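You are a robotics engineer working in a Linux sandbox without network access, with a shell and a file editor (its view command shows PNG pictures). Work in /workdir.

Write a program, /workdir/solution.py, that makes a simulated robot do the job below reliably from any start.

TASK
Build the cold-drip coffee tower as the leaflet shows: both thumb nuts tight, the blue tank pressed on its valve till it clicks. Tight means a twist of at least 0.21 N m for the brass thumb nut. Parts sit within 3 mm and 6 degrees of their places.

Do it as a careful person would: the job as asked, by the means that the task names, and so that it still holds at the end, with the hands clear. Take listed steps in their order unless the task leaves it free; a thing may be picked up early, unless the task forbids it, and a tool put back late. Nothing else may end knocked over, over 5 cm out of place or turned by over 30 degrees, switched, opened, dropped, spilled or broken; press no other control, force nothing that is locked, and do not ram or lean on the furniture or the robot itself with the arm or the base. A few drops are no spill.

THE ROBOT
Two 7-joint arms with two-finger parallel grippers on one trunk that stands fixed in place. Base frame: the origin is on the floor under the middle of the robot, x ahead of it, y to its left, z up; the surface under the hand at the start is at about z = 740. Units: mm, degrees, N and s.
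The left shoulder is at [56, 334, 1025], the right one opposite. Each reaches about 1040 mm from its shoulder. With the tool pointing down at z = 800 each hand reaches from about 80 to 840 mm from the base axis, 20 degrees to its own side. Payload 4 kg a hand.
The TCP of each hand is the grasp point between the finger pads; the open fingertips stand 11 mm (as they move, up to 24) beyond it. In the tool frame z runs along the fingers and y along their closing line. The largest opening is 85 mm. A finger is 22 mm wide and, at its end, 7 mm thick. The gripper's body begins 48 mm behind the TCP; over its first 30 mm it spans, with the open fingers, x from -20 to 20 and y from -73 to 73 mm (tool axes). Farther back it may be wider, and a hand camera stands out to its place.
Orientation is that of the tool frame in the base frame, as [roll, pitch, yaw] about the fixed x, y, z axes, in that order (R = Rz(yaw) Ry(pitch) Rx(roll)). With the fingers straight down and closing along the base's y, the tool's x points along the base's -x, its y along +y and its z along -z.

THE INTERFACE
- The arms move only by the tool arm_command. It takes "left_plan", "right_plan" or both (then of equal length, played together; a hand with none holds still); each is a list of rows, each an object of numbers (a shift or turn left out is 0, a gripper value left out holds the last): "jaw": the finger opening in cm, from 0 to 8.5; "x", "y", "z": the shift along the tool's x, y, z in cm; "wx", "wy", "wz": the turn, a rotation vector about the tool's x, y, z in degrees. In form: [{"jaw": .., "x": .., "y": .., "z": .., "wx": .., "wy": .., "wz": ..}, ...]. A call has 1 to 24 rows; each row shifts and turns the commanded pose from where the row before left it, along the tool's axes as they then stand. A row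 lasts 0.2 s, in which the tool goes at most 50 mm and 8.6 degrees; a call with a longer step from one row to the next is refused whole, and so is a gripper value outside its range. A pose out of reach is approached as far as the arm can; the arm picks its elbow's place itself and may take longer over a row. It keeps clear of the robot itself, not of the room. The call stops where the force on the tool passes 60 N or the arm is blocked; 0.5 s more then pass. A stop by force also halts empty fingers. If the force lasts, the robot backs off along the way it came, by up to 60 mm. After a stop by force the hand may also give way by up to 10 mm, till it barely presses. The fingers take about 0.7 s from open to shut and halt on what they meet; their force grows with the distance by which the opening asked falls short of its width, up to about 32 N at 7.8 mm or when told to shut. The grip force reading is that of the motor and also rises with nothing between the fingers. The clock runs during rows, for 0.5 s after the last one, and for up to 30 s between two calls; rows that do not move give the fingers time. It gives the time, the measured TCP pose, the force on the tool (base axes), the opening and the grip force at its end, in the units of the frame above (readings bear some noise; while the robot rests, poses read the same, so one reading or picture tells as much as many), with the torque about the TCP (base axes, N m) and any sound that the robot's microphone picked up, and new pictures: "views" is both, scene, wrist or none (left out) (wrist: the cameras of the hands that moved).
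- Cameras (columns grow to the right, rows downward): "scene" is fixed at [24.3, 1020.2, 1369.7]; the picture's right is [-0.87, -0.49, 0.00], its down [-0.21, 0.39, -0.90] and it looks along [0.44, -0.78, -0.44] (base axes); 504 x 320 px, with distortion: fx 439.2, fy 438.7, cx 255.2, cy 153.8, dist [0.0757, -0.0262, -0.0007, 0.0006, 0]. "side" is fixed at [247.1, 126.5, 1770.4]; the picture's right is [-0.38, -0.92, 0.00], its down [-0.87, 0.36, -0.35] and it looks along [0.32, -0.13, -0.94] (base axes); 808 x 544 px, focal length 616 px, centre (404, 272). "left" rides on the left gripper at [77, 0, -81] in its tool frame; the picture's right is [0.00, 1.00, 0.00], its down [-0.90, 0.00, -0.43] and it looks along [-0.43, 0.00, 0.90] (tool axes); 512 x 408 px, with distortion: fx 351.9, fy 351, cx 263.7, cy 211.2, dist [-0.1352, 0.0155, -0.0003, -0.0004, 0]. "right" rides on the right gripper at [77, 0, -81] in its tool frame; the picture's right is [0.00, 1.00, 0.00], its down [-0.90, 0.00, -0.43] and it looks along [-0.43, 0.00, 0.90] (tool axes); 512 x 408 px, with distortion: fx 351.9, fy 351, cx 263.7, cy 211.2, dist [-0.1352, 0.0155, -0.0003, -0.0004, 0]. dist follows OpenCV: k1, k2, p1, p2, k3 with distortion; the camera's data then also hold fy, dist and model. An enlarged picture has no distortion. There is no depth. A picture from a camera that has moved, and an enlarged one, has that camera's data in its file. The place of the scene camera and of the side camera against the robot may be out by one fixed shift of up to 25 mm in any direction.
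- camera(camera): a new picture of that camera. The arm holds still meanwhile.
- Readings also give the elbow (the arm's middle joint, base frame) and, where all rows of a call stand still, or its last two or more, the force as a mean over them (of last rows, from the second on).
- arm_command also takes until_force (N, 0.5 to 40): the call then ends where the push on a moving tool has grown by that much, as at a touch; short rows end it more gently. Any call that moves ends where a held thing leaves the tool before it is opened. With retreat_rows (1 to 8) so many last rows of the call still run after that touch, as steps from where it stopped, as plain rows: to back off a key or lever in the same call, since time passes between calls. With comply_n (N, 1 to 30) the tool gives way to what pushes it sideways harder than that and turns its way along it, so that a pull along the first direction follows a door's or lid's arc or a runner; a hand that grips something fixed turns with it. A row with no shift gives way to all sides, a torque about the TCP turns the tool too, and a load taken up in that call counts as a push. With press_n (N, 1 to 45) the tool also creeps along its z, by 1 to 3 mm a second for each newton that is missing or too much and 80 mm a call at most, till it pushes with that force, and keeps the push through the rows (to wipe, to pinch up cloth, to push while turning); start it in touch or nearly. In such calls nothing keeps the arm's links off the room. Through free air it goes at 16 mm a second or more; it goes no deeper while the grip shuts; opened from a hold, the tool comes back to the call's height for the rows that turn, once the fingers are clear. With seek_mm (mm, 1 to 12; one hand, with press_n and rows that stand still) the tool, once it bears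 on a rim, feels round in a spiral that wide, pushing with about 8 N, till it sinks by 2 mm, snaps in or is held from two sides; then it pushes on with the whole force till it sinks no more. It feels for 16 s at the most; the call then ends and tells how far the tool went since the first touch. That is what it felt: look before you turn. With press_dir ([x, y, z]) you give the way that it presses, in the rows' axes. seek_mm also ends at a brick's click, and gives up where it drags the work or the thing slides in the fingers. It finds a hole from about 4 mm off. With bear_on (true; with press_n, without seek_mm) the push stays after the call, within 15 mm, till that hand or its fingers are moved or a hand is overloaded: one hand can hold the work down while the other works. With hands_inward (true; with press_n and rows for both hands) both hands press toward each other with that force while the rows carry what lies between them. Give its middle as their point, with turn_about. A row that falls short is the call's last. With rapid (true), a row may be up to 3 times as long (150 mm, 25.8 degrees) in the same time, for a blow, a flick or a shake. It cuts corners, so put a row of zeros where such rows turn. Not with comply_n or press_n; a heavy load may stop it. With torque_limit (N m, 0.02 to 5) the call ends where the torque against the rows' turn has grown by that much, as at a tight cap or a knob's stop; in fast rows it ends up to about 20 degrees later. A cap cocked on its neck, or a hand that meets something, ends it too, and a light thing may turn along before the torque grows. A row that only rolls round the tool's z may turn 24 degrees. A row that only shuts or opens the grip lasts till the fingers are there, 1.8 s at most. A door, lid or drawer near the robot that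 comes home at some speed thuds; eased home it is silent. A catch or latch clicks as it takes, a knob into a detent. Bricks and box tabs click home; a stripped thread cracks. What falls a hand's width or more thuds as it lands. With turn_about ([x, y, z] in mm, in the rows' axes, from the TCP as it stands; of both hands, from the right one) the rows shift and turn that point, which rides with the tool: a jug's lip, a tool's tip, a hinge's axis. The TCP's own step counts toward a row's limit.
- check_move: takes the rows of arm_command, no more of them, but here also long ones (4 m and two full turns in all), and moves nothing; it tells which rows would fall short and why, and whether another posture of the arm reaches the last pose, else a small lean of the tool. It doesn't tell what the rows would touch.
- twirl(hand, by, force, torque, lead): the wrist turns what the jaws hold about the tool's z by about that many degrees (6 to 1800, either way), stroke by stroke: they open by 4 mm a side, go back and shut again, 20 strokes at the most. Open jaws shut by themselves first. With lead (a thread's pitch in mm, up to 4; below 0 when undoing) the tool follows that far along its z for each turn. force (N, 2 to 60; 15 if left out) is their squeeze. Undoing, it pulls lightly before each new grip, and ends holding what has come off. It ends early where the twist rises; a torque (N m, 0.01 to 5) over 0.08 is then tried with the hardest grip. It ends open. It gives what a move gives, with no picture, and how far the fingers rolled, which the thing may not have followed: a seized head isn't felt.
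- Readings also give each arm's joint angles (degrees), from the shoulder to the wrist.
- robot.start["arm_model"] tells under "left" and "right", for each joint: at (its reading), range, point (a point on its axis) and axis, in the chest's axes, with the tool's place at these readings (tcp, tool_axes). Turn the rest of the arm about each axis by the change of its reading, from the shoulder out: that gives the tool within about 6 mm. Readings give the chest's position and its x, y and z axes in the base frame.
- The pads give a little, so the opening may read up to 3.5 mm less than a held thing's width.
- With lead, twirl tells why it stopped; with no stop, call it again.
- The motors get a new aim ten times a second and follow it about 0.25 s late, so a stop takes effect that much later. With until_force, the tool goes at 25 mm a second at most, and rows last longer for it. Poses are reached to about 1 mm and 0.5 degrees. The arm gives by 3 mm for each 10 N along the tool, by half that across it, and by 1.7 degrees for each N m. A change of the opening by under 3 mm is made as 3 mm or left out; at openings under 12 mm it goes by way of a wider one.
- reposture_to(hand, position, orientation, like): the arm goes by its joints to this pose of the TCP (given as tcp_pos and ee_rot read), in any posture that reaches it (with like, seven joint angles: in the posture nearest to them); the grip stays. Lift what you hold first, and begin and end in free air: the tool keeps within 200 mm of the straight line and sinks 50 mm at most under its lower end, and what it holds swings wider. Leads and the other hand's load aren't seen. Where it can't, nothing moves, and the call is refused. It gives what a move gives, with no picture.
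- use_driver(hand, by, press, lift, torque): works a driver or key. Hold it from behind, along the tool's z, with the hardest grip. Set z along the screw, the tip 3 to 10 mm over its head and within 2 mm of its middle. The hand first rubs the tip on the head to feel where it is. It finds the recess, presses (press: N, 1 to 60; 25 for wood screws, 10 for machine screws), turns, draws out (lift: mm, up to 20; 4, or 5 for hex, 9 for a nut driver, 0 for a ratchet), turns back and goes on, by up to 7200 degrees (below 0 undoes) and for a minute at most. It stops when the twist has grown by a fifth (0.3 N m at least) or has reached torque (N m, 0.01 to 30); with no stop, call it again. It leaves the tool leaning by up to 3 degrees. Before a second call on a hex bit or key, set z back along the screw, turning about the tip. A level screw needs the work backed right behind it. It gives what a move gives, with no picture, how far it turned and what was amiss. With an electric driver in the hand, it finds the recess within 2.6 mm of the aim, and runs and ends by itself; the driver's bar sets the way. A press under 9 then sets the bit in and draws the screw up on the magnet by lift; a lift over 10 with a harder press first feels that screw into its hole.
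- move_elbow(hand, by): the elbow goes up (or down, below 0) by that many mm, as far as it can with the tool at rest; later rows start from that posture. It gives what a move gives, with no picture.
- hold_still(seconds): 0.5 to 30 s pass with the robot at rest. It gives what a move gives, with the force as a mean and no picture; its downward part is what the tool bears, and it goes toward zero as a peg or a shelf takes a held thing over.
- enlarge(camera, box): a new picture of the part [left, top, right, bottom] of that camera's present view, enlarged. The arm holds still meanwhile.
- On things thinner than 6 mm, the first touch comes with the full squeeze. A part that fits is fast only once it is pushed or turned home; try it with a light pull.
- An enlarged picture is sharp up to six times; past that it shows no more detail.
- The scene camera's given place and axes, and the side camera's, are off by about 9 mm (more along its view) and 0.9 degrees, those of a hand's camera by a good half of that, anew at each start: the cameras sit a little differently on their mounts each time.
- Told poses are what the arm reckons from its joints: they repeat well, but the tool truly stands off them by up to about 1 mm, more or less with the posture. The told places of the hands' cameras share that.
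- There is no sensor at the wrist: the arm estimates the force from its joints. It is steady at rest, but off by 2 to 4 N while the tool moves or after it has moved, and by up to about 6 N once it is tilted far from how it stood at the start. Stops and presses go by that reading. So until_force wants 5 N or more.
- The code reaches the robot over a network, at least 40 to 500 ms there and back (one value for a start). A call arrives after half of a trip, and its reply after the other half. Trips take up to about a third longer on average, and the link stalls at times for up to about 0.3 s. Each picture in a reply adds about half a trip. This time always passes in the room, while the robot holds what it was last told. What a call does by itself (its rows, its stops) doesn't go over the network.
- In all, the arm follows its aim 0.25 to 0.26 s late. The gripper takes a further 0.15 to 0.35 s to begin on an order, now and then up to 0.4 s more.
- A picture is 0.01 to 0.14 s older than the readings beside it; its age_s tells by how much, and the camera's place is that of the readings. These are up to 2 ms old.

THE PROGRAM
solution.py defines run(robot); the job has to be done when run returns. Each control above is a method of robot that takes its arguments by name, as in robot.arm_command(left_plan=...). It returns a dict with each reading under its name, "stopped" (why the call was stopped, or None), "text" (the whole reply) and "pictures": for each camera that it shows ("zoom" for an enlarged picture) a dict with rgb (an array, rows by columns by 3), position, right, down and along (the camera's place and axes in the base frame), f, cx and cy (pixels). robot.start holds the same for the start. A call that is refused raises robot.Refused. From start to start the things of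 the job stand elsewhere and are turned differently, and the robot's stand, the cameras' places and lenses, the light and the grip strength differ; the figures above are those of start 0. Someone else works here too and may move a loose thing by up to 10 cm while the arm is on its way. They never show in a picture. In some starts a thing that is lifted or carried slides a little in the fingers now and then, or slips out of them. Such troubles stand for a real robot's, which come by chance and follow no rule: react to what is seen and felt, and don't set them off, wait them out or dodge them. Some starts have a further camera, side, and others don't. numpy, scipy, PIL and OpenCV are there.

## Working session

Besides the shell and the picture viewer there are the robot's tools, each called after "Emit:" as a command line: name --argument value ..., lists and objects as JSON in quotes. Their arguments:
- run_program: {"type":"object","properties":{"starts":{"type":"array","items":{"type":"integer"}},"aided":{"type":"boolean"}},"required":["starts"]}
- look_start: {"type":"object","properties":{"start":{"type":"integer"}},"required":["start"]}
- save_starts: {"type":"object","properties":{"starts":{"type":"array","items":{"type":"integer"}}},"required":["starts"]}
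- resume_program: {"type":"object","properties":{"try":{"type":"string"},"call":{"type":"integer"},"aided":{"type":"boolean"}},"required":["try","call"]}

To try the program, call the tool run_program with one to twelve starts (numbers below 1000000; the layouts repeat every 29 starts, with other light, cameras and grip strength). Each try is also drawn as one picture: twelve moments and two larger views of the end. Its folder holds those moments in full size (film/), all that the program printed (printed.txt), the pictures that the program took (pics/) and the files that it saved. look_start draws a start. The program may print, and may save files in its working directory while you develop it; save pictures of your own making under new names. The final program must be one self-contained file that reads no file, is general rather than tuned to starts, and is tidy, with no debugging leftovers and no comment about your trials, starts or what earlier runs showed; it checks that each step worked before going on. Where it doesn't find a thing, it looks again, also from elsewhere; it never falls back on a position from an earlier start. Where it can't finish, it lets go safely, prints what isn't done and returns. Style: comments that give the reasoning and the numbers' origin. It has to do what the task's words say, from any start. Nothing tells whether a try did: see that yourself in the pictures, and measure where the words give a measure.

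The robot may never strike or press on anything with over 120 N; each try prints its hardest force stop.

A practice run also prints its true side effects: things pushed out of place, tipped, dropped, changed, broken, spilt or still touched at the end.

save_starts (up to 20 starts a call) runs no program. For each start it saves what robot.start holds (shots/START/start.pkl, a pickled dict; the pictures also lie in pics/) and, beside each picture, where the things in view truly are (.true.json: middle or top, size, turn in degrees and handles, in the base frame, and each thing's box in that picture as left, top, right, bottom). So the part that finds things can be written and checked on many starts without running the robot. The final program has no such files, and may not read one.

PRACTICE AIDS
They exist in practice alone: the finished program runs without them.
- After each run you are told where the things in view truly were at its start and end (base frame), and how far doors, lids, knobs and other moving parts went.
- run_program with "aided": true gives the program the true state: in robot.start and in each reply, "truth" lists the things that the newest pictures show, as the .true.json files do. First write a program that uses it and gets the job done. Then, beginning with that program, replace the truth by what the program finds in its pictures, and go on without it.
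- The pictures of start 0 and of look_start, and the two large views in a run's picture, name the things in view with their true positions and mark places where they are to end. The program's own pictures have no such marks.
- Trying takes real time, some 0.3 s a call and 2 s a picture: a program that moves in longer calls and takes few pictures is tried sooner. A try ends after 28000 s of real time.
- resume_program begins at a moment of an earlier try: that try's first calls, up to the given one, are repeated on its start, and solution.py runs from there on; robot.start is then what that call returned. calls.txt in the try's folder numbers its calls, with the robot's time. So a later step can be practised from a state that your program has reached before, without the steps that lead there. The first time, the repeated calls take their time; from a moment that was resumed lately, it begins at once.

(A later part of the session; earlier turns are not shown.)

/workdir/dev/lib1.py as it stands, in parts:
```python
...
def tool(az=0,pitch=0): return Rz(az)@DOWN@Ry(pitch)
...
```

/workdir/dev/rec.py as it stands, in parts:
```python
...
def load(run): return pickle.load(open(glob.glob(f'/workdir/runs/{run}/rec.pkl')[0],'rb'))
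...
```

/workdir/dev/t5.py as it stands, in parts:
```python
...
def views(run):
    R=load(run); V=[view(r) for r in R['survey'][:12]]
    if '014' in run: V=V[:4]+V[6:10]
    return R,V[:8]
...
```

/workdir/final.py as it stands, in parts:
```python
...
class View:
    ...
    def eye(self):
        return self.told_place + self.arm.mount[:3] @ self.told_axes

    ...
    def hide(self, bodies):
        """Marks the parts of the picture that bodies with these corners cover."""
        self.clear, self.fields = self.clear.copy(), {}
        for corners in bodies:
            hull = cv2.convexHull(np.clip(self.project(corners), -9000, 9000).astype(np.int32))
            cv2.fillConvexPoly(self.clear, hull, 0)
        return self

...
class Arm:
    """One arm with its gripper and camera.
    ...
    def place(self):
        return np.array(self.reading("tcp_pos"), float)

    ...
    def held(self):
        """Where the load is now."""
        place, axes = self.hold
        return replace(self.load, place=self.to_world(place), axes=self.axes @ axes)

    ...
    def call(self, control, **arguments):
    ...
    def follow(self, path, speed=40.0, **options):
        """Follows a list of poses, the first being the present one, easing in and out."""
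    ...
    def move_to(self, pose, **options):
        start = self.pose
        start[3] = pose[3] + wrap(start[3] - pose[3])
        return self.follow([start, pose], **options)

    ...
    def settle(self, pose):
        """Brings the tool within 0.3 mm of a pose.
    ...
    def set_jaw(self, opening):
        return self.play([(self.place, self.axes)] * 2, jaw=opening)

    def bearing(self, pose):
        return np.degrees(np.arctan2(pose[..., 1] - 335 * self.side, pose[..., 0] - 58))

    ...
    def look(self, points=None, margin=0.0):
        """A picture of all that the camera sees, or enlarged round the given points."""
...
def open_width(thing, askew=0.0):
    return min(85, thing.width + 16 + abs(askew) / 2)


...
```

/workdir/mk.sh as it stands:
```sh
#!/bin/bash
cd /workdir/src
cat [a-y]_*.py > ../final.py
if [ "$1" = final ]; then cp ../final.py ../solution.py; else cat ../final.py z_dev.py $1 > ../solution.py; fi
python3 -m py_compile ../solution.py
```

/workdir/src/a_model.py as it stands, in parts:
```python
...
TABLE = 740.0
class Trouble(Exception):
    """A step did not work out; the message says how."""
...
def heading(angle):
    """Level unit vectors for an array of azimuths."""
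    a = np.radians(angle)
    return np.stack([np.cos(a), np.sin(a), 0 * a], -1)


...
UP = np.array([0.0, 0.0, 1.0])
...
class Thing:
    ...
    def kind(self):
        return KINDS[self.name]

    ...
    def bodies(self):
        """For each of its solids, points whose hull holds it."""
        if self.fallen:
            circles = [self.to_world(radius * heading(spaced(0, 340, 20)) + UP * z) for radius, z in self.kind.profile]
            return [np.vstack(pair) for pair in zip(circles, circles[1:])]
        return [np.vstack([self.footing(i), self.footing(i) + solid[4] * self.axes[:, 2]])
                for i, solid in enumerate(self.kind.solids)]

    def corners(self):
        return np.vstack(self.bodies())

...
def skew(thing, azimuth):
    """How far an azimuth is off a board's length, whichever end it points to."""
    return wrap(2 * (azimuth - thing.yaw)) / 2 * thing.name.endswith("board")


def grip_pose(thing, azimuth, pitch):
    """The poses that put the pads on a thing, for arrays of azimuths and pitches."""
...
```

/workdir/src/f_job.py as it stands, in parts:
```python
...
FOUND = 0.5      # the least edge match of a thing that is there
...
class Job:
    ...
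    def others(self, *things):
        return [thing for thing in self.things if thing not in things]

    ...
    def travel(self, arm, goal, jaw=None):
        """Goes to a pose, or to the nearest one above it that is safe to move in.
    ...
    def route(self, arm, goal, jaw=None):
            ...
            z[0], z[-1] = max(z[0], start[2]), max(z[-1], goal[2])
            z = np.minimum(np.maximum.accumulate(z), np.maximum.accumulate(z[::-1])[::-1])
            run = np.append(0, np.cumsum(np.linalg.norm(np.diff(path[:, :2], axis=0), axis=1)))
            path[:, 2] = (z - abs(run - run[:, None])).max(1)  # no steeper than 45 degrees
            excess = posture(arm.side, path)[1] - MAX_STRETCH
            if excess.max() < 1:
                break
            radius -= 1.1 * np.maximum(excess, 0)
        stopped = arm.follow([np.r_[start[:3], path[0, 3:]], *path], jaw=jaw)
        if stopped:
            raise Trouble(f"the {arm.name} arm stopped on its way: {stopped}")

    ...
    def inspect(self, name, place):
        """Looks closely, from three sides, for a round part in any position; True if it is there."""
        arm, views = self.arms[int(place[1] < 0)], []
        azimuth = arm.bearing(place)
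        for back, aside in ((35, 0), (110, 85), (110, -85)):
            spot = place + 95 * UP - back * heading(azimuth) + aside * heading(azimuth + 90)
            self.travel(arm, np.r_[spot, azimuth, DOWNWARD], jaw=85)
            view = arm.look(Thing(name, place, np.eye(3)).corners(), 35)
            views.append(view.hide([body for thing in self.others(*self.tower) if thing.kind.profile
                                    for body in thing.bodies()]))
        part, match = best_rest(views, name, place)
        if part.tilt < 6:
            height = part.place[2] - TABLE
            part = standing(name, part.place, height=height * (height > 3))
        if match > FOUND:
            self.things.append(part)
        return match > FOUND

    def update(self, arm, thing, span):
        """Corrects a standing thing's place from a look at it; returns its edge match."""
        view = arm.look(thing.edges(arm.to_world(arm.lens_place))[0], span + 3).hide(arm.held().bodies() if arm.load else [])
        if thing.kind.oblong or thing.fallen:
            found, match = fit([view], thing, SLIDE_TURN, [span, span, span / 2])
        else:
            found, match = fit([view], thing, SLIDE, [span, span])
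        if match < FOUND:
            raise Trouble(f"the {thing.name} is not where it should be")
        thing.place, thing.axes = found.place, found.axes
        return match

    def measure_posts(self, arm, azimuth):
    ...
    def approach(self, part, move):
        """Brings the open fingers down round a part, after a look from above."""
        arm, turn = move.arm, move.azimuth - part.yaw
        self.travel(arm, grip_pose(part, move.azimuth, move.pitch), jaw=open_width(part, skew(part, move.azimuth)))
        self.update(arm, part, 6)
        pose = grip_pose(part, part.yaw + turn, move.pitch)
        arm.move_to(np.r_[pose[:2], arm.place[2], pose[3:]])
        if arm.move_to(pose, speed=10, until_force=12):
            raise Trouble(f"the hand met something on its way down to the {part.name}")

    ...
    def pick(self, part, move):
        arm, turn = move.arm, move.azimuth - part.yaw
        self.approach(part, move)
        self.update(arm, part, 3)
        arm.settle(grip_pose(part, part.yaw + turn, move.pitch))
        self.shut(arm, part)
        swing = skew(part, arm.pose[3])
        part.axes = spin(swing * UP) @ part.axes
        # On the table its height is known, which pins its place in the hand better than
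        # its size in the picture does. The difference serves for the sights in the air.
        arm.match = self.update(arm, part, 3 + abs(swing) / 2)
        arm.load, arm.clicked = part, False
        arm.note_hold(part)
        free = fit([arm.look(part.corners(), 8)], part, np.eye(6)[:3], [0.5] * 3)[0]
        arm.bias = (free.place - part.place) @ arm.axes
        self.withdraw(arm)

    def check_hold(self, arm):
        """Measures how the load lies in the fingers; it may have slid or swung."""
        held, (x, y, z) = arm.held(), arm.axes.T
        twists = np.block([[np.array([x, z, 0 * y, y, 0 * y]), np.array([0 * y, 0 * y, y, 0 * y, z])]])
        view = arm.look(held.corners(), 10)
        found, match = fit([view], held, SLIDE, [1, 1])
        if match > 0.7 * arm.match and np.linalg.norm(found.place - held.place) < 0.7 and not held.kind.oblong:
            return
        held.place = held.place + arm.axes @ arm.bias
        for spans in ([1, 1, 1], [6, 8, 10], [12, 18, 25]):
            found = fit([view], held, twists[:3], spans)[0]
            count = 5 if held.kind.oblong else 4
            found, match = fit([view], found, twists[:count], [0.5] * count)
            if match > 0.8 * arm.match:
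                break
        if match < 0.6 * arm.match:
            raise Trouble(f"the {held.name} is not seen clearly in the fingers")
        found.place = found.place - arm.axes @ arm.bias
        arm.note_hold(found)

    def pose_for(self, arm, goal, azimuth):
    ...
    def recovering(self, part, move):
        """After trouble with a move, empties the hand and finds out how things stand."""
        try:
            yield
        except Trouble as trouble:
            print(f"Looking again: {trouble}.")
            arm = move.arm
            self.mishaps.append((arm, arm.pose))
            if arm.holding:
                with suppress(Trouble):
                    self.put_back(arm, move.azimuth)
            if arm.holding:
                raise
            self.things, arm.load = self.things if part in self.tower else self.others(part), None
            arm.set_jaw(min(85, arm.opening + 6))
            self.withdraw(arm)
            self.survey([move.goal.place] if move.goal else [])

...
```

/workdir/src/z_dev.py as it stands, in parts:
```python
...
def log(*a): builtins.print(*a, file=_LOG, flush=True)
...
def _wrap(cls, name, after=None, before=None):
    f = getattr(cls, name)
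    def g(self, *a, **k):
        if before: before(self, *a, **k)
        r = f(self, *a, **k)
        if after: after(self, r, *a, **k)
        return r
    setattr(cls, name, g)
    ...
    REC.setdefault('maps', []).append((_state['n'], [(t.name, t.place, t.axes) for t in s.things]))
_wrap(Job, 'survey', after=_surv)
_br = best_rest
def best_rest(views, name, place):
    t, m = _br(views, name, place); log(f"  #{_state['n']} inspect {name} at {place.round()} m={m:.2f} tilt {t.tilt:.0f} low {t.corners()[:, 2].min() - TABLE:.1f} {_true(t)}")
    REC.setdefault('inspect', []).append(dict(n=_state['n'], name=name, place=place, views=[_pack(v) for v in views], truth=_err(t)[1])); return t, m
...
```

```bash
cd /workdir; grep -h -B4 "!!" runs/022_start40/log.txt runs/022_start7/log.txt | grep -E "fit|hold|!!|lower" | sed 's/ F \[.*//; s/Looking again: //; s/ err / e/' | cut -c1-100 | awk '{$1=$1};1' | head -90
```

```text
#114 fit valve approach m=0.87 d=[1. 0.1 0. ] e[ 0.4 -0. 0.4] tilt 57
#117 fit valve pick m=0.66 d=[-0.3 -0.4 0. ] e[ 0. -0.5 0.4] tilt 57
#121 fit valve pick m=0.49 d=[-0.5 -0.7 0. ] e[-0.3 -1.2 0.4] tilt 57
!! #121 the valve is not where it should be.
#179 fit valve approach m=0.99 d=[ 0.7 -0.4 0. ] e[-0.4 -0.1 0.4] tilt 57
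#182 fit valve pick m=0.67 d=[-0.2 -0.6 0. ] e[-0.6 -0.7 0.4] tilt 57
#191 fit valve pick m=0.43 d=[ 0.1 -0.3 0. ] e[-0.4 -1. 0.4] tilt 57
!! #191 the valve is not where it should be.
#247 fit valve approach m=0.92 d=[ 0.7 -0.3 0. ] e[-0.3 0.1 0.4] tilt 57
#250 fit valve pick m=0.66 d=[ 0.2 -0.7 0. ] e[-0.2 -0.6 0.4] tilt 57
#256 fit valve pick m=0.50 d=[-0.4 -1. 0. ] e[-0.6 -1.6 0.4] tilt 57
!! #256 the valve is not where it should be.
#312 fit valve approach m=0.90 d=[0. 0.3 0. ] e[-0.5 -0.1 0.4] tilt 57
#315 fit valve pick m=0.65 d=[ 0. -0.6 0. ] e[-0.6 -0.7 0.4] tilt 57
#321 fit valve pick m=0.39 d=[-0.3 0.4 0. ] e[-0.8 -0.3 0.4] tilt 57
!! #321 the valve is not where it should be.
#377 fit valve approach m=1.07 d=[ 0.6 -0.3 0. ] e[0.1 0.2 0.4] tilt 57
#380 fit valve pick m=0.69 d=[-0. -1.5 0. ] e[-0. -1.3 0.4] tilt 57
#385 fit valve pick m=0.43 d=[-0.1 0.6 0. ] e[-0. -0.7 0.4] tilt 57
!! #385 the valve is not where it should be.
#441 fit valve approach m=0.98 d=[0.9 0. 0. ] e[-0.2 0. 0.4] tilt 57
#444 fit valve pick m=0.65 d=[ 0.2 -0.3 0. ] e[-0.1 -0.3 0.4] tilt 57
#453 fit valve pick m=0.43 d=[-0.4 -0.5 0. ] e[-0.3 -0.7 0.4] tilt 57
!! #453 the valve is not where it should be.
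#1407 fit lid approach m=0.00 d=[-0.9 -1.1 0. ] e[-1.1 -0.3 0. ] tilt 0
!! #1407 the lid is not where it should be.
#1436 fit lid approach m=0.00 d=[-0.9 -1.1 0. ] e[-1.5 -1.1 0. ] tilt 0
!! #1436 the lid is not where it should be.
#1470 fit lid approach m=0.00 d=[-0.9 -1.1 0. ] e[-1.5 -1. 0. ] tilt 0
!! #1470 the lid is not where it should be.
#1503 fit lid approach m=0.00 d=[-0.9 -1.1 0. ] e[-1.7 -1.1 0. ] tilt 0
!! #1503 the lid is not where it should be.
#1536 fit lid approach m=0.00 d=[-0.9 -1.1 0. ] e[-1.6 -1.1 0. ] tilt 0
!! #1536 the lid is not where it should be.
#1568 fit lid approach m=0.00 d=[-0.9 -1.1 0. ] e[-1.5 -1. 0. ] tilt 0
!! #1568 the lid is not where it should be.
#1667 fit funnel approach m=0.00 d=[-1.1 -0.9 0. ] e[ 0.7 -1.8 0. ] tilt 0
!! #1667 the funnel is not where it should be.
#1697 fit funnel approach m=0.00 d=[-1.1 -0.9 0. ] e[ 0.5 -1.8 0. ] tilt 0
!! #1697 the funnel is not where it should be.
#1726 fit funnel approach m=0.00 d=[-1.1 -0.9 0. ] e[ 0.6 -1.8 0. ] tilt 0
!! #1726 the funnel is not where it should be.
#1755 fit funnel approach m=0.00 d=[-1.1 -0.9 0. ] e[ 0.6 -1.7 0. ] tilt 0
!! #1755 the funnel is not where it should be.
#1785 fit spreader pick m=0.84 d=[-0.9 -1.9 0. ] e[ 0. -3.4 0.5] tilt 0
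#1791 fit spreader pick m=0.53 d=[ 0.3 -2.4 0. ] e[ 0.4 -4.7 -0.5] tilt 0
#1796 hold spreader m=0.78/0.53 d=[0. 0. 0.] a=[0. 0. 0.] e[-0.7 -1.7 -3.1] tilt 104
#1801 lower short -4.3 lateral [0.4 0.4]
!! #1801 the spreader did not meet the table.
#2001 hold spreader m=2.40/1.67 d=[-0.1 1.4 -0.3] a=[ 0. -0.1 0. ] e[ 0.5 -0.5 -1. ] tilt 64
!! #2003 the left arm refused a move: row 3 steps farther than a row can; nothing moved.
#369 fit tank approach m=1.60 d=[-0. 0.4 0. ] e[-0.5 1.4 -0.5] tilt 90
#372 fit tank pick m=1.56 d=[-0.2 -0.2 0. ] e[-0.7 1.2 -0.5] tilt 90
!! #372 the right arm refused a move: row 3 steps farther than a row can; nothing moved.
#608 fit filter approach m=0.95 d=[0.5 1.1 0. ] e[-0.2 1. 0. ] tilt 0
#611 fit filter pick m=0.41 d=[2.5 0.2 0. ] e[2.3 1.2 0. ] tilt 0
!! #611 the filter is not where it should be.
#645 fit filter approach m=0.96 d=[0.3 1.8 0. ] e[-0. 0.9 0. ] tilt 0
#648 fit filter pick m=0.39 d=[-0.6 -0. 0. ] e[-0.6 0.9 0. ] tilt 0
!! #648 the filter is not where it should be.
#684 fit filter approach m=1.02 d=[0. 2.1 0. ] e[-0.3 1.1 0. ] tilt 0
#687 fit filter pick m=0.47 d=[ 2.6 -0.1 0. ] e[2.4 1. 0. ] tilt 0
!! #687 the filter is not where it should be.
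#722 fit filter approach m=0.94 d=[0.1 1.9 0. ] e[-0.3 1. 0. ] tilt 0
#725 fit filter pick m=0.39 d=[-1. 0.1 0. ] e[-1.3 1.1 0. ] tilt 0
!! #725 the filter is not where it should be.
#765 fit filter approach m=0.99 d=[0.1 1.9 0. ] e[-0.3 0.9 0. ] tilt 0
#768 fit filter pick m=0.52 d=[ 2.5 -0.1 0. ] e[2.3 0.8 0. ] tilt 0
!! #774 the fingers shut to 12.5 mm on the filter.
#955 fit cup pick m=1.49 d=[-0.1 -0.1 0. ] e[-0.1 1.2 0.9] tilt 76
!! #959 the cup is not seen clearly in the fingers.
#1027 fit cup approach m=0.28 d=[-6. -6.2 0. ] e[-5.2 -4.6 1. ] tilt 90
!! #1027 the cup is not where it should be.
#1380 fit carafe pick m=1.56 d=[ 0. -0. 0.] e[-0.6 1.1 0.7] tilt 90
!! #1382 the right arm stopped on its way up: stopped in row 6 (right hand): the held thing left t
#1455 fit carafe pick m=1.17 d=[ 1.4 -0.2 0. ] e[-0.6 -1.8 0.7] tilt 90
!! #1459 the left arm stopped on its way: stopped in row 7 (left hand): the held thing left the to
#1515 fit carafe approach m=0.16 d=[0.8 0.2 0. ] e[-3.9 -2.3 -0.3] tilt 90
!! #1515 the carafe is not where it should be.
#1569 fit carafe approach m=0.42 d=[-4.1 4.6 0. ] e[-9.9 -0.4 -0.3] tilt 90
!! #1569 the carafe is not where it should be.
#1622 fit carafe approach m=0.25 d=[-4.5 -7.1 0. ] e[-1.8 -8.4 -0.3] tilt 90
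!! #1622 the carafe is not where it should be.
#1676 fit carafe approach m=0.36 d=[-3.5 4.3 0. ] e[-9.6 -0.8 -0.3] tilt 90
!! #1676 the carafe is not where it should be.
#1731 fit carafe approach m=0.31 d=[7.3 3.3 0. ] e[ 7.4 -4.7 -0.3] tilt 90
!! #1731 the carafe is not where it should be.
#1810 lower short -4.9 lateral [-0.2 -0.8]
!! #1810 the lid did not meet the table.
#1957 fit lid pick m=0.42 d=[-1.4 0.9 0. ] e[-0.6 0.4 1.4] tilt 151
```

```bash
cd /workdir; grep -h -A3 "hold valve" runs/02[12]*/log.txt | grep -E "hold|lower" | sed 's/ F \[.*//' | cut -c1-130; sed -n '/#9[0-9][0-9] /p' runs/022_start7/log.txt | grep -E "cup|!!" | cut -c1-140 | head -14; grep -E "#(372|2003)\b" -B3 runs/022_start7/log.txt runs/022_start40/log.txt | cut -c1-250 | tail -8
```

```text
    #97 hold valve m=1.22/1.07 d=[-1.1  1.7  1. ] a=[-0.  -0.2  0. ] err [ 1.3  1.6 -0.8] tilt 56
  #107 lower short -0.9 lateral [ 1.  -0.9]
    #131 hold valve m=0.71/0.70 d=[0. 0. 0.] a=[0. 0. 0.] err [-0.3  0.2 -0.8] tilt 129
  #139 lower short -0.4 lateral [ 0.4 -0.4]
    #199 hold valve m=1.14/0.76 d=[-1.   0.2 -0.2] a=[-0.   3.6 -0. ] err [ 1.2 -1.2  0.3] tilt 59
  #209 lower short -0.3 lateral [0.2 0.4]
    #239 hold valve m=1.50/0.76 d=[-0.8  1.   0.3] a=[ 0.  -0.7 -0. ] err [ 0.6 -1.  -1.2] tilt 1
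  #245 lower short -0.9 lateral [-0.3  0.4]
    #95 hold valve m=1.38/0.78 d=[-3.1 -0.7  0.7] a=[ 0.  -1.5 -0. ] err [-1.  -0.8 -2.6] tilt 56
  #100 lower short -2.5 lateral [-0.  -0.5]
    #523 hold valve m=1.46/0.59 d=[-2.2  0.5  0.9] a=[-0.  -0.8  0. ] err [-1.4 -0.8 -0.2] tilt 0
  #530 lower short 0.3 lateral [0.2 0.3]
    #89 hold valve m=0.78/0.88 d=[0. 0. 0.] a=[0. 0. 0.] err [-0.2 -0.9  0.6] tilt 56
  #94 lower short -0.7 lateral [-0.2 -0.2]
    #122 hold valve m=1.33/0.69 d=[-0.8 -0.   3.1] a=[-0.   2.1  0. ] err [0.1 1.7 1. ] tilt 128
  #133 lower short 2.4 lateral [ 0.  -0.2]
    #159 hold valve m=0.92/0.63 d=[0. 0. 0.] a=[0. 0. 0.] err [ 0.   0.4 -0.1] tilt 57
  #164 lower short -0.5 lateral [0.5 0.2]
    #189 hold valve m=0.65/0.58 d=[-0.4  0.   0.3] a=[ 0.  -1.7 -0. ] err [-0.  -0.8  0.1] tilt 5
  #194 lower short 0.4 lateral [0.3 0.7]
  #912 inspect cup at [660.  40. 740.] m=1.34 tilt 90 low 0.2 err [ 0.  -0.8  0.2] tilt 90
    #914 fit cup approach m=1.47 d=[-0.6 -0.   0. ] err [-0.5 -0.9  0. ] tilt 90
    #917 fit cup pick m=1.26 d=[0.  0.3 0. ] err [-0.5 -0.6  0. ] tilt 90
    #920 fit cup pick m=0.91 d=[-0.1 -0.4  0. ] err [-0.6 -2.1  0. ] tilt 90
    #924 hold cup m=0.74/0.91 d=[ 0.7 -0.1  2.6] a=[ 0.  -4.1 -0. ] err [-0.8 -2.3  4.6] tilt 82
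  #945 inspect cup at [640.  60. 740.] m=1.34 tilt 76 low -0.3 err [-0.1 -1.9  0.7] tilt 76
    #948 fit cup approach m=1.33 d=[-0.1  1.1  0. ] err [-0.3 -0.9  0.9] tilt 76
    #951 fit cup pick m=1.39 d=[0.1 2.2 0. ] err [-0.   1.3  0.9] tilt 76
    #955 fit cup pick m=1.49 d=[-0.1 -0.1  0. ] err [-0.1  1.2  0.9] tilt 76
  !! #959 Looking again: the cup is not seen clearly in the fingers.
runs/022_start40/log.txt-    #364 reposture right elbow off [ 54. 117.  -0.]
runs/022_start40/log.txt:    #372 reposture right elbow off [ 3. 12.  1.]
--
runs/022_start40/log.txt-    #2000 route left miss [  8. -21.  64. -74.  40.] joints [  36.   79.   99.   56.   95. -107. -175.] off [  31.   23.  117.    3.   81. -183. -140.]
runs/022_start40/log.txt-    #2001 hold spreader m=2.40/1.67 d=[-0.1  1.4 -0.3] a=[ 0.  -0.1  0. ] err [ 0.5 -0.5 -1. ] tilt 64
runs/022_start40/log.txt-      #2002 arm_command ['left hand out of reach, approached as far as the arm can: row 2 (row 2: joint 7 at its end (1 is at the shoulder)'] F [-0.6, -1.6, 0.1] [0.3, 0.07, -0.34] [667.5, 194.0, 859.4] 55.9
runs/022_start40/log.txt:      #2003 arm_command ['left hand out of reach, approached as far as the arm can: row 2 (row 2: joint 7 at its end (1 is at the shoulder)'] F [1.9, -2.3, -1.3] [0.4, 0.42, -0.24] [666.3, 192.8, 858.1] 55.9
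runs/022_start40/log.txt:  !! #2003 Looking again: the left arm refused a move: row 3 steps farther than a row can; nothing moved.
```

```bash
cd /workdir; grep -h "left the tool" runs/0*/log.txt | grep arm_command | sed 's/.*stopped in //; s/the held thing left the tool//; s/F \[[^]]*\] \[[^]]*\]//' | awk '{print $2, $(NF-1), $NF}' | tr -d ']' | tr '\n' ';'; echo; python3 - <<'E'
p='src/f_job.py'; s=open(p).read()
old=s[s.index("        arm, views = self.arms[int(place[1] < 0)], []"):s.index("        part, match = best_rest(views, name, place)")]
new='''        arm, views = self.arms[int(place[1] < 0)], []
        for twist in (-110, 0, 110):
            azimuth = arm.bearing(place) + twist
            self.travel(arm, np.r_[place + 105 * UP + 45 * heading(azimuth), azimuth, 0], jaw=85)
            view = arm.look(Thing(name, place, np.eye(3)).corners(), 35)
            views.append(view.hide([body for thing in self.others(*self.tower) if thing.kind.profile
                                    for body in thing.bodies()]))
'''
s=s.replace(old,new)
old=s[s.index("        arm, turn = move.arm, move.azimuth - part.yaw\n        self.travel(arm, grip_pose(part, move.azimuth, move.pitch), jaw"):s.index("        if arm.move_to(pose, speed=10, until_force=12):\n            raise Trouble(f\"the hand met")]
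new='''        arm, turn = move.arm, move.azimuth - part.yaw
        self.travel(arm, grip_pose(part, move.azimuth, np.clip(move.pitch, 0, 44)),
                    jaw=open_width(part, skew(part, move.azimuth)))
        self.update(arm, part, 6)
        pose = grip_pose(part, part.yaw + turn, move.pitch)
        self.travel(arm, pose)
'''
s=s.replace(old,new)
s=s.replace('''    def update(self, arm, thing, span):
        """Corrects a standing thing's place from a look at it; returns its edge match."""
''','''    def update(self, arm, thing, span, needed=True):
        """Corrects a thing's place from a look at it; returns its edge match."""
''')
s=s.replace('''        if match < FOUND:
            raise Trouble(f"the {thing.name} is not where it should be")
        thing.place, thing.axes = found.place, found.axes
        return match
''','''        if match > FOUND:
            thing.place, thing.axes = found.place, found.axes
        elif needed:
            raise Trouble(f"the {thing.name} is not where it should be")
        return max(match, FOUND)
''')
s=s.replace("        self.update(arm, part, 3)\n        arm.settle(grip_pose","        self.update(arm, part, 3, needed=not part.fallen)  # the fingers may hide most of a fallen part\n        arm.settle(grip_pose")
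s=s.replace("arm.match = self.update(arm, part, 3 + abs(swing) / 2)","arm.match = self.update(arm, part, 3 + abs(swing) / 2, needed=not part.fallen)")
s=s.replace('''        if match < 0.6 * arm.match:
            raise Trouble(f"the {held.name} is not seen clearly in the fingers")
        found.place = found.place - arm.axes @ arm.bias
        arm.note_hold(found)
''','''        if match > 0.6 * arm.match:
            arm.note_hold(replace(found, place=found.place - arm.axes @ arm.bias))
        elif not held.fallen:
            raise Trouble(f"the {held.name} is not seen clearly in the fingers")
''')
s=s.replace("        stopped = arm.follow([np.r_[start[:3], path[0, 3:]], *path], jaw=jaw)","        stopped = arm.follow([np.r_[start[:3], path[0, 3:]], *path], speed=25 if load else 40, jaw=jaw)")
open(p,'w').write(s)
E
cat > dev/x_drop.py <<'E'
# lets parts fall on their way, to try the recovery
_rng = np.random.default_rng(); _dropped = Counter(); _state['fuse'] = None
DROPS = dict(carafe=1, funnel=1, cup=1, filter=1, spreader=1, nut=2, valve=1, tank=1, lid=1, **{'dark board': 1, 'pale board': 1})
_note_hold = Arm.note_hold
def note_hold(self, thing):
    _note_hold(self, thing)
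    if inspect.currentframe().f_back.f_code.co_name == 'pick':
        _state['fuse'] = None
        if _dropped[thing.name] < DROPS.get(thing.name, 0) and not thing.fallen: _state['fuse'] = int(_rng.integers(3, 20))
Arm.note_hold = note_hold
_play = Arm.play
def play(self, frames, jaw=None, **o):
    if _state['fuse'] is None or not self.load: return _play(self, frames, jaw, **o)
    if o or jaw is not None: _state['fuse'] = None; return _play(self, frames, jaw, **o)
    k = _state['fuse']
    if k >= len(frames) - 2: _state['fuse'] = max(0, k - len(frames)); return _play(self, frames, jaw, **o)
    rows = []
    for (p, a), (q, b) in zip(frames[:k + 4], frames[1:k + 4]):
        rows.append(dict(zip(("x", "y", "z", "wx", "wy", "wz"), map(float, [*((q - p) @ a / 10), *Rotation.from_matrix(a.T @ b).as_rotvec(degrees=True)]))))
    rows[k]['jaw'] = (self.opening + 5) / 10
    _state['fuse'] = None; _dropped[self.load.name] += 1
    self.call('arm_command', **{f'{self.name}_plan': rows[:24]}); h = self.held(); self.robot.hold_still(seconds=1); self.set_jaw(max(0, self.load.width - 12))
    log(f"== DROP {h.name} #{_state['n']} row {k} at {(h.place - TABLE * UP).round()}")
    return 'the held thing left the tool'
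Arm.play = play
E
python3 - <<'E'
p='/workdir/src/z_dev.py'; s=open(p).read()
s=s.replace("_wrap(Job, 'survey', after=_surv)","""def _odd(): return {k: [(t['centre'], t['tilt']) for t in v if t['tilt'] > 3 or 3 < t['foot_top_z'][0] - TABLE < 70] for k, v in TRUTH.items() if k != 'carafe' or v[0]['centre'][2] != 792 if any(t['tilt'] > 3 or 3 < t['foot_top_z'][0] - TABLE < 70 for t in v)}
_sv = Job.survey
def survey(self, *a):
    try: _sv(self, *a)
    finally:
        if _odd(): log('  TRUTH odd', _odd())
Job.survey = survey
_wrap(Job, 'survey', after=_surv)""")
open(p,'w').write(s)
E
./mk.sh; cat > dev/lg.sh <<'E'
#!/bin/bash
# short digest of the logs of a run
for d in /workdir/runs/$1*; do echo "#### $(basename $d)"; grep -E "!!|dragged|inspect|== DROP|TRUTH|tilt [1-9][0-9]+->|Error|^end|False|leant|seek moved|blocked" $d/log.txt | grep -v "!!.*The tower stands" | sed 's/the [a-z]* arm stopped on its way\( up\)\?: stopped in row [0-9]* ([a-z ]*): the held thing left the tool.*/SLIP/; s/Looking again: //; s/ arm_command//; s/ F \[[^]]*\] \[[^]]*\]//; s/ time: .*//; s/\.0\b//g; s/  */ /g' | uniq -f2 | cut -c1-${2:-150}; done
E
```

```text
6 914.5 4.8;6 916.8 0.0;9 793.5 0.0;10 793.3 0.0;7 786.5 0.0;8 787.1 0.0;8 793.3 0.0;7 786.5 0.0;8 791.8 0.0;7 790.7 0.0;9 793.4 0.0;6 787.8 5.3;6 786.9 6.3;6 787.7 5.3;5 788.4 5.0;6 786.0 35.3;5 787.6 5.6;6 788.0 5.9;6 789.5 5.3;6 788.2 5.3;6 801.9 41.2;6 833.3 0.0;8 931.2 25.2;3 881.1 46.1;14 922.0 0.0;6 833.9 0.0;6 807.0 44.6;6 818.8 0.0;4 875.9 16.1;1 845.0 3.1;7 930.4 0.0;4 883.2 0.0;6 837.8 0.0;7 872.7 0.0;1 1049.9 45.6;1 1041.7 46.4;3 1045.8 37.4;
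```

Emit:
run_program --starts '[30,31,33,36,37,38,39,41]' --aided true

```text
start 30: the program ran to its end; ended at 1171 s after 520 calls; force stops 0; side effects: none; picture: runs/025_start30/film.png
truly, at the start (base frame, mm): tower base middle [685.0, -262.0, 849.0], turned 96.0 degrees; clear carafe middle [801.0, 9.0, 770.0], turned 87.0 degrees; black funnel middle [465.0, 48.0, 748.0], turned 38.0 degrees; dark shelf board middle [734.0, 131.0, 746.0], turned -161.0 degrees; amber grounds cup middle [556.0, 310.0, 767.0], turned 171.0 degrees; mesh filter middle [705.0, 296.0, 761.0], turned -161.0 degrees; white drip spreader middle [571.0, 142.0, 747.0], turned 41.0 degrees; pale shelf board middle [613.0, -501.0, 746.0], turned -3.0 degrees; steel drip valve middle [567.0, -394.0, 761.0], turned -153.0 degrees; wooden tank lid middle [716.0, -66.0, 752.0], turned -101.0 degrees; brass thumb nut middle [598.0, -62.0, 747.0], turned -24.0 degrees; brass thumb nut middle [520.0, -97.0, 747.0], turned -78.0 degrees; blue water tank middle [519.0, -300.0, 773.0], turned -140.0 degrees
truly, at the end (base frame, mm): tower base middle [685.0, -262.0, 849.0], turned 96.0 degrees; clear carafe middle [685.0, -262.0, 792.0], turned 124.0 degrees; black funnel middle [685.0, -261.0, 822.0], turned 29.0 degrees; dark shelf board middle [686.0, -262.0, 858.0], turned -84.0 degrees; amber grounds cup middle [686.0, -261.0, 869.0], turned -176.0 degrees; mesh filter middle [686.0, -261.0, 866.0], turned 168.0 degrees; white drip spreader middle [686.0, -261.0, 896.0], turned 46.0 degrees; pale shelf board middle [686.0, -262.0, 942.0], turned 96.0 degrees; steel drip valve middle [685.0, -262.0, 947.0], turned 161.0 degrees; wooden tank lid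 middle [685.0, -262.0, 1023.0], turned -118.0 degrees; brass thumb nut middle [692.0, -331.0, 955.0], turned -69.0 degrees; brass thumb nut middle [678.0, -192.0, 955.0], turned -117.0 degrees; blue water tank middle [685.0, -262.0, 985.0], turned -149.0 degrees
The tower stands, with both nuts tight and the tank clicked home.

start 31: the program ran to its end; ended at 1062 s after 450 calls; force stops 0; side effects: none; picture: runs/025_start31/film.png
truly, at the start (base frame, mm): tower base middle [562.0, -55.0, 849.0], turned -178.0 degrees; clear carafe middle [612.0, 89.0, 770.0], turned -109.0 degrees; black funnel middle [438.0, 160.0, 748.0], turned -136.0 degrees; dark shelf board middle [441.0, 350.0, 746.0], turned -55.0 degrees; amber grounds cup middle [736.0, 33.0, 767.0], turned 9.0 degrees; mesh filter middle [672.0, 412.0, 761.0], turned -87.0 degrees; white drip spreader middle [740.0, 234.0, 747.0], turned 143.0 degrees; pale shelf board middle [561.0, -243.0, 746.0], turned -94.0 degrees; steel drip valve middle [651.0, -344.0, 761.0], turned 80.0 degrees; wooden tank lid middle [733.0, -68.0, 752.0], turned -115.0 degrees; brass thumb nut middle [747.0, -283.0, 747.0], turned -55.0 degrees; brass thumb nut middle [394.0, -105.0, 747.0], turned 145.0 degrees; blue water tank middle [674.0, -226.0, 773.0], turned 0.0 degrees; leaflet middle [902.0, -113.0, 873.0], turned -85.0 degrees
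truly, at the end (base frame, mm): tower base middle [562.0, -54.0, 849.0], turned -178.0 degrees; clear carafe middle [562.0, -55.0, 792.0], turned -114.0 degrees; black funnel middle [562.0, -56.0, 822.0], turned -135.0 degrees; dark shelf board middle [561.0, -55.0, 858.0], turned 2.0 degrees; amber grounds cup middle [561.0, -56.0, 869.0], turned -12.0 degrees; mesh filter middle [561.0, -57.0, 866.0], turned -130.0 degrees; white drip spreader middle [561.0, -56.0, 896.0], turned 115.0 degrees; pale shelf board middle [562.0, -54.0, 942.0], turned -178.0 degrees; steel drip valve middle [563.0, -54.0, 947.0], turned 111.0 degrees; wooden tank lid middle [563.0, -54.0, 1023.0], turned -113.0 degrees; brass thumb nut middle [632.0, -52.0, 955.0], turned -52.0 degrees; brass thumb nut middle [492.0, -57.0, 955.0], turned 162.0 degrees; blue water tank middle [563.0, -54.0, 985.0], turned 17.0 degrees
The tower stands, with both nuts tight and the tank clicked home.

start 33: the program ran to its end; ended at 1060 s after 441 calls; force stops 0; side effects: none; picture: runs/025_start33/film.png
truly, at the start (base frame, mm): tower base middle [520.0, -47.0, 849.0], turned -71.0 degrees; clear carafe middle [586.0, 114.0, 770.0], turned 2.0 degrees; black funnel middle [796.0, 382.0, 748.0], turned 123.0 degrees; dark shelf board middle [547.0, 285.0, 746.0], turned 66.0 degrees; amber grounds cup middle [703.0, 89.0, 767.0], turned -38.0 degrees; mesh filter middle [676.0, -52.0, 761.0], turned -156.0 degrees; white drip spreader middle [719.0, 200.0, 747.0], turned 30.0 degrees; pale shelf board middle [702.0, -317.0, 746.0], turned -94.0 degrees; steel drip valve middle [594.0, -344.0, 761.0], turned 45.0 degrees; wooden tank lid middle [460.0, -237.0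, 752.0], turned -52.0 degrees; brass thumb nut middle [470.0, -346.0, 747.0], turned -7.0 degrees; brass thumb nut middle [421.0, -366.0, 747.0], turned -7.0 degrees; blue water tank middle [657.0, -169.0, 773.0], turned 172.0 degrees
truly, at the end (base frame, mm): tower base middle [520.0, -47.0, 849.0], turned -71.0 degrees; clear carafe middle [521.0, -47.0, 792.0], turned 7.0 degrees; black funnel middle [521.0, -48.0, 822.0], turned 90.0 degrees; dark shelf board middle [520.0, -48.0, 858.0], turned -71.0 degrees; amber grounds cup middle [520.0, -48.0, 869.0], turned -49.0 degrees; mesh filter middle [519.0, -48.0, 866.0], turned -129.0 degrees; white drip spreader middle [520.0, -49.0, 896.0], turned 11.0 degrees; pale shelf board middle [520.0, -47.0, 942.0], turned -71.0 degrees; steel drip valve middle [521.0, -46.0, 947.0], turned 56.0 degrees; wooden tank lid middle [521.0, -46.0, 1023.0], turned -48.0 degrees; brass thumb nut middle [543.0, -113.0, 955.0], turned 53.0 degrees; brass thumb nut middle [497.0, 19.0, 955.0], turned -8.0 degrees; blue water tank middle [521.0, -46.0, 985.0], turned -170.0 degrees
The tower stands, with both nuts tight and the tank clicked home.

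start 36: the program ran to its end; ended at 1754 s after 740 calls; force stops 0; side effects: none; picture: runs/025_start36/film.png
truly, at the start (base frame, mm): tower base middle [472.0, -130.0, 849.0], turned 3.0 degrees; clear carafe middle [571.0, -12.0, 770.0], turned -58.0 degrees; black funnel middle [468.0, 105.0, 748.0], turned -19.0 degrees; dark shelf board middle [712.0, -62.0, 746.0], turned 57.0 degrees; amber grounds cup middle [617.0, 88.0, 767.0], turned -118.0 degrees; mesh filter middle [469.0, 215.0, 761.0], turned -2.0 degrees; white drip spreader middle [498.0, 307.0, 747.0], turned -144.0 degrees; pale shelf board middle [500.0, -336.0, 746.0], turned 83.0 degrees; steel drip valve middle [713.0, -341.0, 761.0], turned -86.0 degrees; wooden tank lid middle [575.0, -521.0, 752.0], turned 107.0 degrees; brass thumb nut middle [375.0, -246.0, 747.0], turned -1.0 degrees; brass thumb nut middle [387.0, -308.0, 747.0], turned -94.0 degrees; blue water tank middle [632.0, -242.0, 773.0], turned 70.0 degrees
truly, at the end (base frame, mm): tower base middle [480.0, -118.0, 849.0], turned -6.0 degrees; clear carafe middle [481.0, -118.0, 792.0], turned -69.0 degrees; black funnel middle [481.0, -118.0, 822.0], turned -40.0 degrees; dark shelf board middle [481.0, -118.0, 858.0], turned -6.0 degrees; amber grounds cup middle [482.0, -117.0, 869.0], turned -122.0 degrees; mesh filter middle [482.0, -117.0, 866.0], turned -22.0 degrees; white drip spreader middle [482.0, -118.0, 896.0], turned -173.0 degrees; pale shelf board middle [479.0, -118.0, 942.0], turned -6.0 degrees; steel drip valve middle [713.0, -341.0, 761.0], turned -86.0 degrees; wooden tank lid middle [575.0, -521.0, 752.0], turned 107.0 degrees; brass thumb nut middle [411.0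, -111.0, 955.0], turned -6.0 degrees; brass thumb nut middle [550.0, -125.0, 957.0], turned -162.0 degrees; blue water tank middle [632.0, -242.0, 773.0], turned 70.0 degrees
Looking again: the nut does not run down its thread.
Looking again: the nut is not where it should be.
Looking again: the nut is not where it should be.
Starting afresh: the nut cannot be found.
Starting afresh: the nut cannot be found.
Starting afresh: the nut cannot be found.
Starting afresh: the nut cannot be found.
Not done: nut, valve, tank, lid.

start 37: the program ran to its end; ended at 1272 s after 489 calls; force stops 0; side effects: none; picture: runs/025_start37/film.png
truly, at the start (base frame, mm): tower base middle [592.0, -21.0, 849.0], turned -93.0 degrees; clear carafe middle [498.0, 334.0, 770.0], turned 152.0 degrees; black funnel middle [515.0, 156.0, 748.0], turned 164.0 degrees; dark shelf board middle [622.0, 198.0, 746.0], turned -98.0 degrees; amber grounds cup middle [716.0, -152.0, 767.0], turned -63.0 degrees; mesh filter middle [716.0, 257.0, 761.0], turned -130.0 degrees; white drip spreader middle [670.0, 379.0, 747.0], turned 179.0 degrees; pale shelf board middle [557.0, -268.0, 746.0], turned -122.0 degrees; steel drip valve middle [442.0, -238.0, 761.0], turned 120.0 degrees; wooden tank lid middle [728.0, -291.0, 752.0], turned -67.0 degrees; brass thumb nut middle [477.0, -94.0, 747.0], turned -2.0 degrees; brass thumb nut middle [691.0, -19.0, 747.0], turned 59.0 degrees; blue water tank middle [732.0, 49.0, 773.0], turned 87.0 degrees
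truly, at the end (base frame, mm): tower base middle [592.0, -21.0, 849.0], turned -93.0 degrees; clear carafe middle [592.0, -22.0, 792.0], turned 99.0 degrees; black funnel middle [592.0, -22.0, 822.0], turned 146.0 degrees; dark shelf board middle [592.0, -21.0, 858.0], turned -93.0 degrees; amber grounds cup middle [592.0, -21.0, 869.0], turned -32.0 degrees; mesh filter middle [592.0, -22.0, 866.0], turned -156.0 degrees; white drip spreader middle [592.0, -22.0, 896.0], turned 139.0 degrees; pale shelf board middle [592.0, -21.0, 942.0], turned -93.0 degrees; steel drip valve middle [592.0, -22.0, 947.0], turned 120.0 degrees; wooden tank lid middle [591.0, -21.0, 1023.0], turned -47.0 degrees; brass thumb nut middle [589.0, -91.0, 955.0], turned -78.0 degrees; brass thumb nut middle [596.0, 49.0, 955.0], turned 51.0 degrees; blue water tank middle [592.0, -22.0, 985.0], turned 79.0 degrees
Looking again: the left arm stopped on its way: stopped in row 6 (left hand): the held thing left the tool; th
The tower stands, with both nuts tight and the tank clicked home.

start 38: the program ran to its end; ended at 1184 s after 489 calls; force stops 0; side effects: none; picture: runs/025_start38/film.png
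truly, at the start (base frame, mm): tower base middle [617.0, -44.0, 849.0], turned 10.0 degrees; clear carafe middle [427.0, 61.0, 770.0], turned -87.0 degrees; black funnel middle [728.0, 458.0, 748.0], turned -112.0 degrees; dark shelf board middle [552.0, 423.0, 746.0], turned 105.0 degrees; amber grounds cup middle [675.0, 284.0, 767.0], turned -27.0 degrees; mesh filter middle [749.0, 136.0, 761.0], turned 150.0 degrees; white drip spreader middle [553.0, 104.0, 747.0], turned -149.0 degrees; pale shelf board middle [735.0, -210.0, 746.0], turned -166.0 degrees; steel drip valve middle [388.0, -336.0, 761.0], turned -128.0 degrees; wooden tank lid middle [656.0, -397.0, 752.0], turned 2.0 degrees; brass thumb nut middle [455.0, -27.0, 747.0], turned -40.0 degrees; brass thumb nut middle [468.0, -229.0, 747.0], turned 77.0 degrees; blue water tank middle [538.0, -422.0, 773.0], turned -134.0 degrees
truly, at the end (base frame, mm): tower base middle [580.0, -73.0, 849.0], turned 23.0 degrees; clear carafe middle [581.0, -73.0, 792.0], turned -94.0 degrees; black funnel middle [581.0, -73.0, 822.0], turned -141.0 degrees; dark shelf board middle [580.0, -73.0, 858.0], turned 23.0 degrees; amber grounds cup middle [580.0, -73.0, 869.0], turned -27.0 degrees; mesh filter middle [581.0, -72.0, 866.0], turned 159.0 degrees; white drip spreader middle [580.0, -72.0, 896.0], turned -163.0 degrees; pale shelf board middle [580.0, -73.0, 942.0], turned -157.0 degrees; steel drip valve middle [581.0, -72.0, 947.0], turned -120.0 degrees; wooden tank lid middle [581.0, -72.0, 1023.0], turned 25.0 degrees; brass thumb nut middle [645.0, -45.0, 955.0], turned -130.0 degrees; brass thumb nut middle [516.0, -100.0, 955.0], turned 78.0 degrees; blue water tank middle [581.0, -72.0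, 985.0], turned -110.0 degrees
Looking again: the carafe is not where it should be.
The tower stands, with both nuts tight and the tank clicked home.

start 39: the program ran to its end; ended at 1208 s after 533 calls; force stops 0; side effects: none; picture: runs/025_start39/film.png
truly, at the start (base frame, mm): tower base middle [593.0, -240.0, 849.0], turned 12.0 degrees; clear carafe middle [411.0, -209.0, 770.0], turned -174.0 degrees; black funnel middle [437.0, 176.0, 748.0], turned -118.0 degrees; dark shelf board middle [583.0, 89.0, 746.0], turned 84.0 degrees; amber grounds cup middle [402.0, -61.0, 767.0], turned -24.0 degrees; mesh filter middle [719.0, 381.0, 761.0], turned -115.0 degrees; white drip spreader middle [533.0, 321.0, 747.0], turned -146.0 degrees; pale shelf board middle [537.0, -421.0, 746.0], turned -138.0 degrees; steel drip valve middle [400.0, -310.0, 761.0], turned -103.0 degrees; wooden tank lid middle [675.0, 29.0, 752.0], turned -85.0 degrees; brass thumb nut middle [529.0, -109.0, 747.0], turned 164.0 degrees; brass thumb nut middle [707.0, -380.0, 747.0], turned -109.0 degrees; blue water tank middle [698.0, 122.0, 773.0], turned -142.0 degrees; leaflet middle [893.0, -21.0, 873.0], turned -94.0 degrees
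truly, at the end (base frame, mm): tower base middle [593.0, -240.0, 849.0], turned 12.0 degrees; clear carafe middle [593.0, -240.0, 792.0], turned -176.0 degrees; black funnel middle [593.0, -239.0, 822.0], turned -120.0 degrees; dark shelf board middle [594.0, -241.0, 858.0], turned 13.0 degrees; amber grounds cup middle [593.0, -240.0, 869.0], turned -62.0 degrees; mesh filter middle [592.0, -240.0, 866.0], turned 174.0 degrees; white drip spreader middle [593.0, -240.0, 896.0], turned -178.0 degrees; pale shelf board middle [593.0, -241.0, 942.0], turned -167.0 degrees; steel drip valve middle [593.0, -241.0, 947.0], turned -143.0 degrees; wooden tank lid middle [593.0, -240.0, 1023.0], turned -95.0 degrees; brass thumb nut middle [525.0, -256.0, 955.0], turned 142.0 degrees; brass thumb nut middle [662.0, -225.0, 955.0], turned -146.0 degrees; blue water tank middle [593.0, -241.0, 985.0], turned -160.0 degrees
The tower stands, with both nuts tight and the tank clicked home.

start 41: the program ran to its end; ended at 1375 s after 578 calls; force stops 0; side effects: none; picture: runs/025_start41/film.png
truly, at the start (base frame, mm): tower base middle [564.0, -34.0, 849.0], turned -174.0 degrees; clear carafe middle [529.0, 193.0, 770.0], turned -166.0 degrees; black funnel middle [418.0, 157.0, 748.0], turned -89.0 degrees; dark shelf board middle [514.0, 287.0, 746.0], turned 2.0 degrees; amber grounds cup middle [615.0, 124.0, 767.0], turned -9.0 degrees; mesh filter middle [809.0, 300.0, 761.0], turned 44.0 degrees; white drip spreader middle [769.0, 390.0, 747.0], turned 4.0 degrees; pale shelf board middle [527.0, -279.0, 746.0], turned 100.0 degrees; steel drip valve middle [431.0, -168.0, 761.0], turned -55.0 degrees; wooden tank lid middle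 [415.0, -306.0, 752.0], turned -143.0 degrees; brass thumb nut middle [425.0, 79.0, 747.0], turned 24.0 degrees; brass thumb nut middle [393.0, -35.0, 747.0], turned 141.0 degrees; blue water tank middle [660.0, -164.0, 773.0], turned 26.0 degrees
truly, at the end (base frame, mm): tower base middle [564.0, -33.0, 849.0], turned -174.0 degrees; clear carafe middle [565.0, -33.0, 792.0], turned -170.0 degrees; black funnel middle [565.0, -32.0, 822.0], turned -74.0 degrees; dark shelf board middle [564.0, -33.0, 858.0], turned 6.0 degrees; amber grounds cup middle [565.0, -33.0, 869.0], turned -10.0 degrees; mesh filter middle [565.0, -34.0, 866.0], turned 9.0 degrees; white drip spreader middle [565.0, -34.0, 896.0], turned -27.0 degrees; pale shelf board middle [564.0, -34.0, 942.0], turned 6.0 degrees; steel drip valve middle [565.0, -33.0, 947.0], turned -34.0 degrees; wooden tank lid middle [564.0, -33.0, 1023.0], turned -77.0 degrees; brass thumb nut middle [494.0, -41.0, 955.0], turned -5.0 degrees; brass thumb nut middle [634.0, -25.0, 955.0], turned 34.0 degrees; blue water tank middle [565.0, -33.0, 985.0], turned 39.0 degrees
Looking again: the left arm stopped on its way up: stopped in row 6 (left hand): the held thing left the tool;
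Starting afresh: the carafe cannot be found.
The tower stands, with both nuts tight and the tank clicked home.
```

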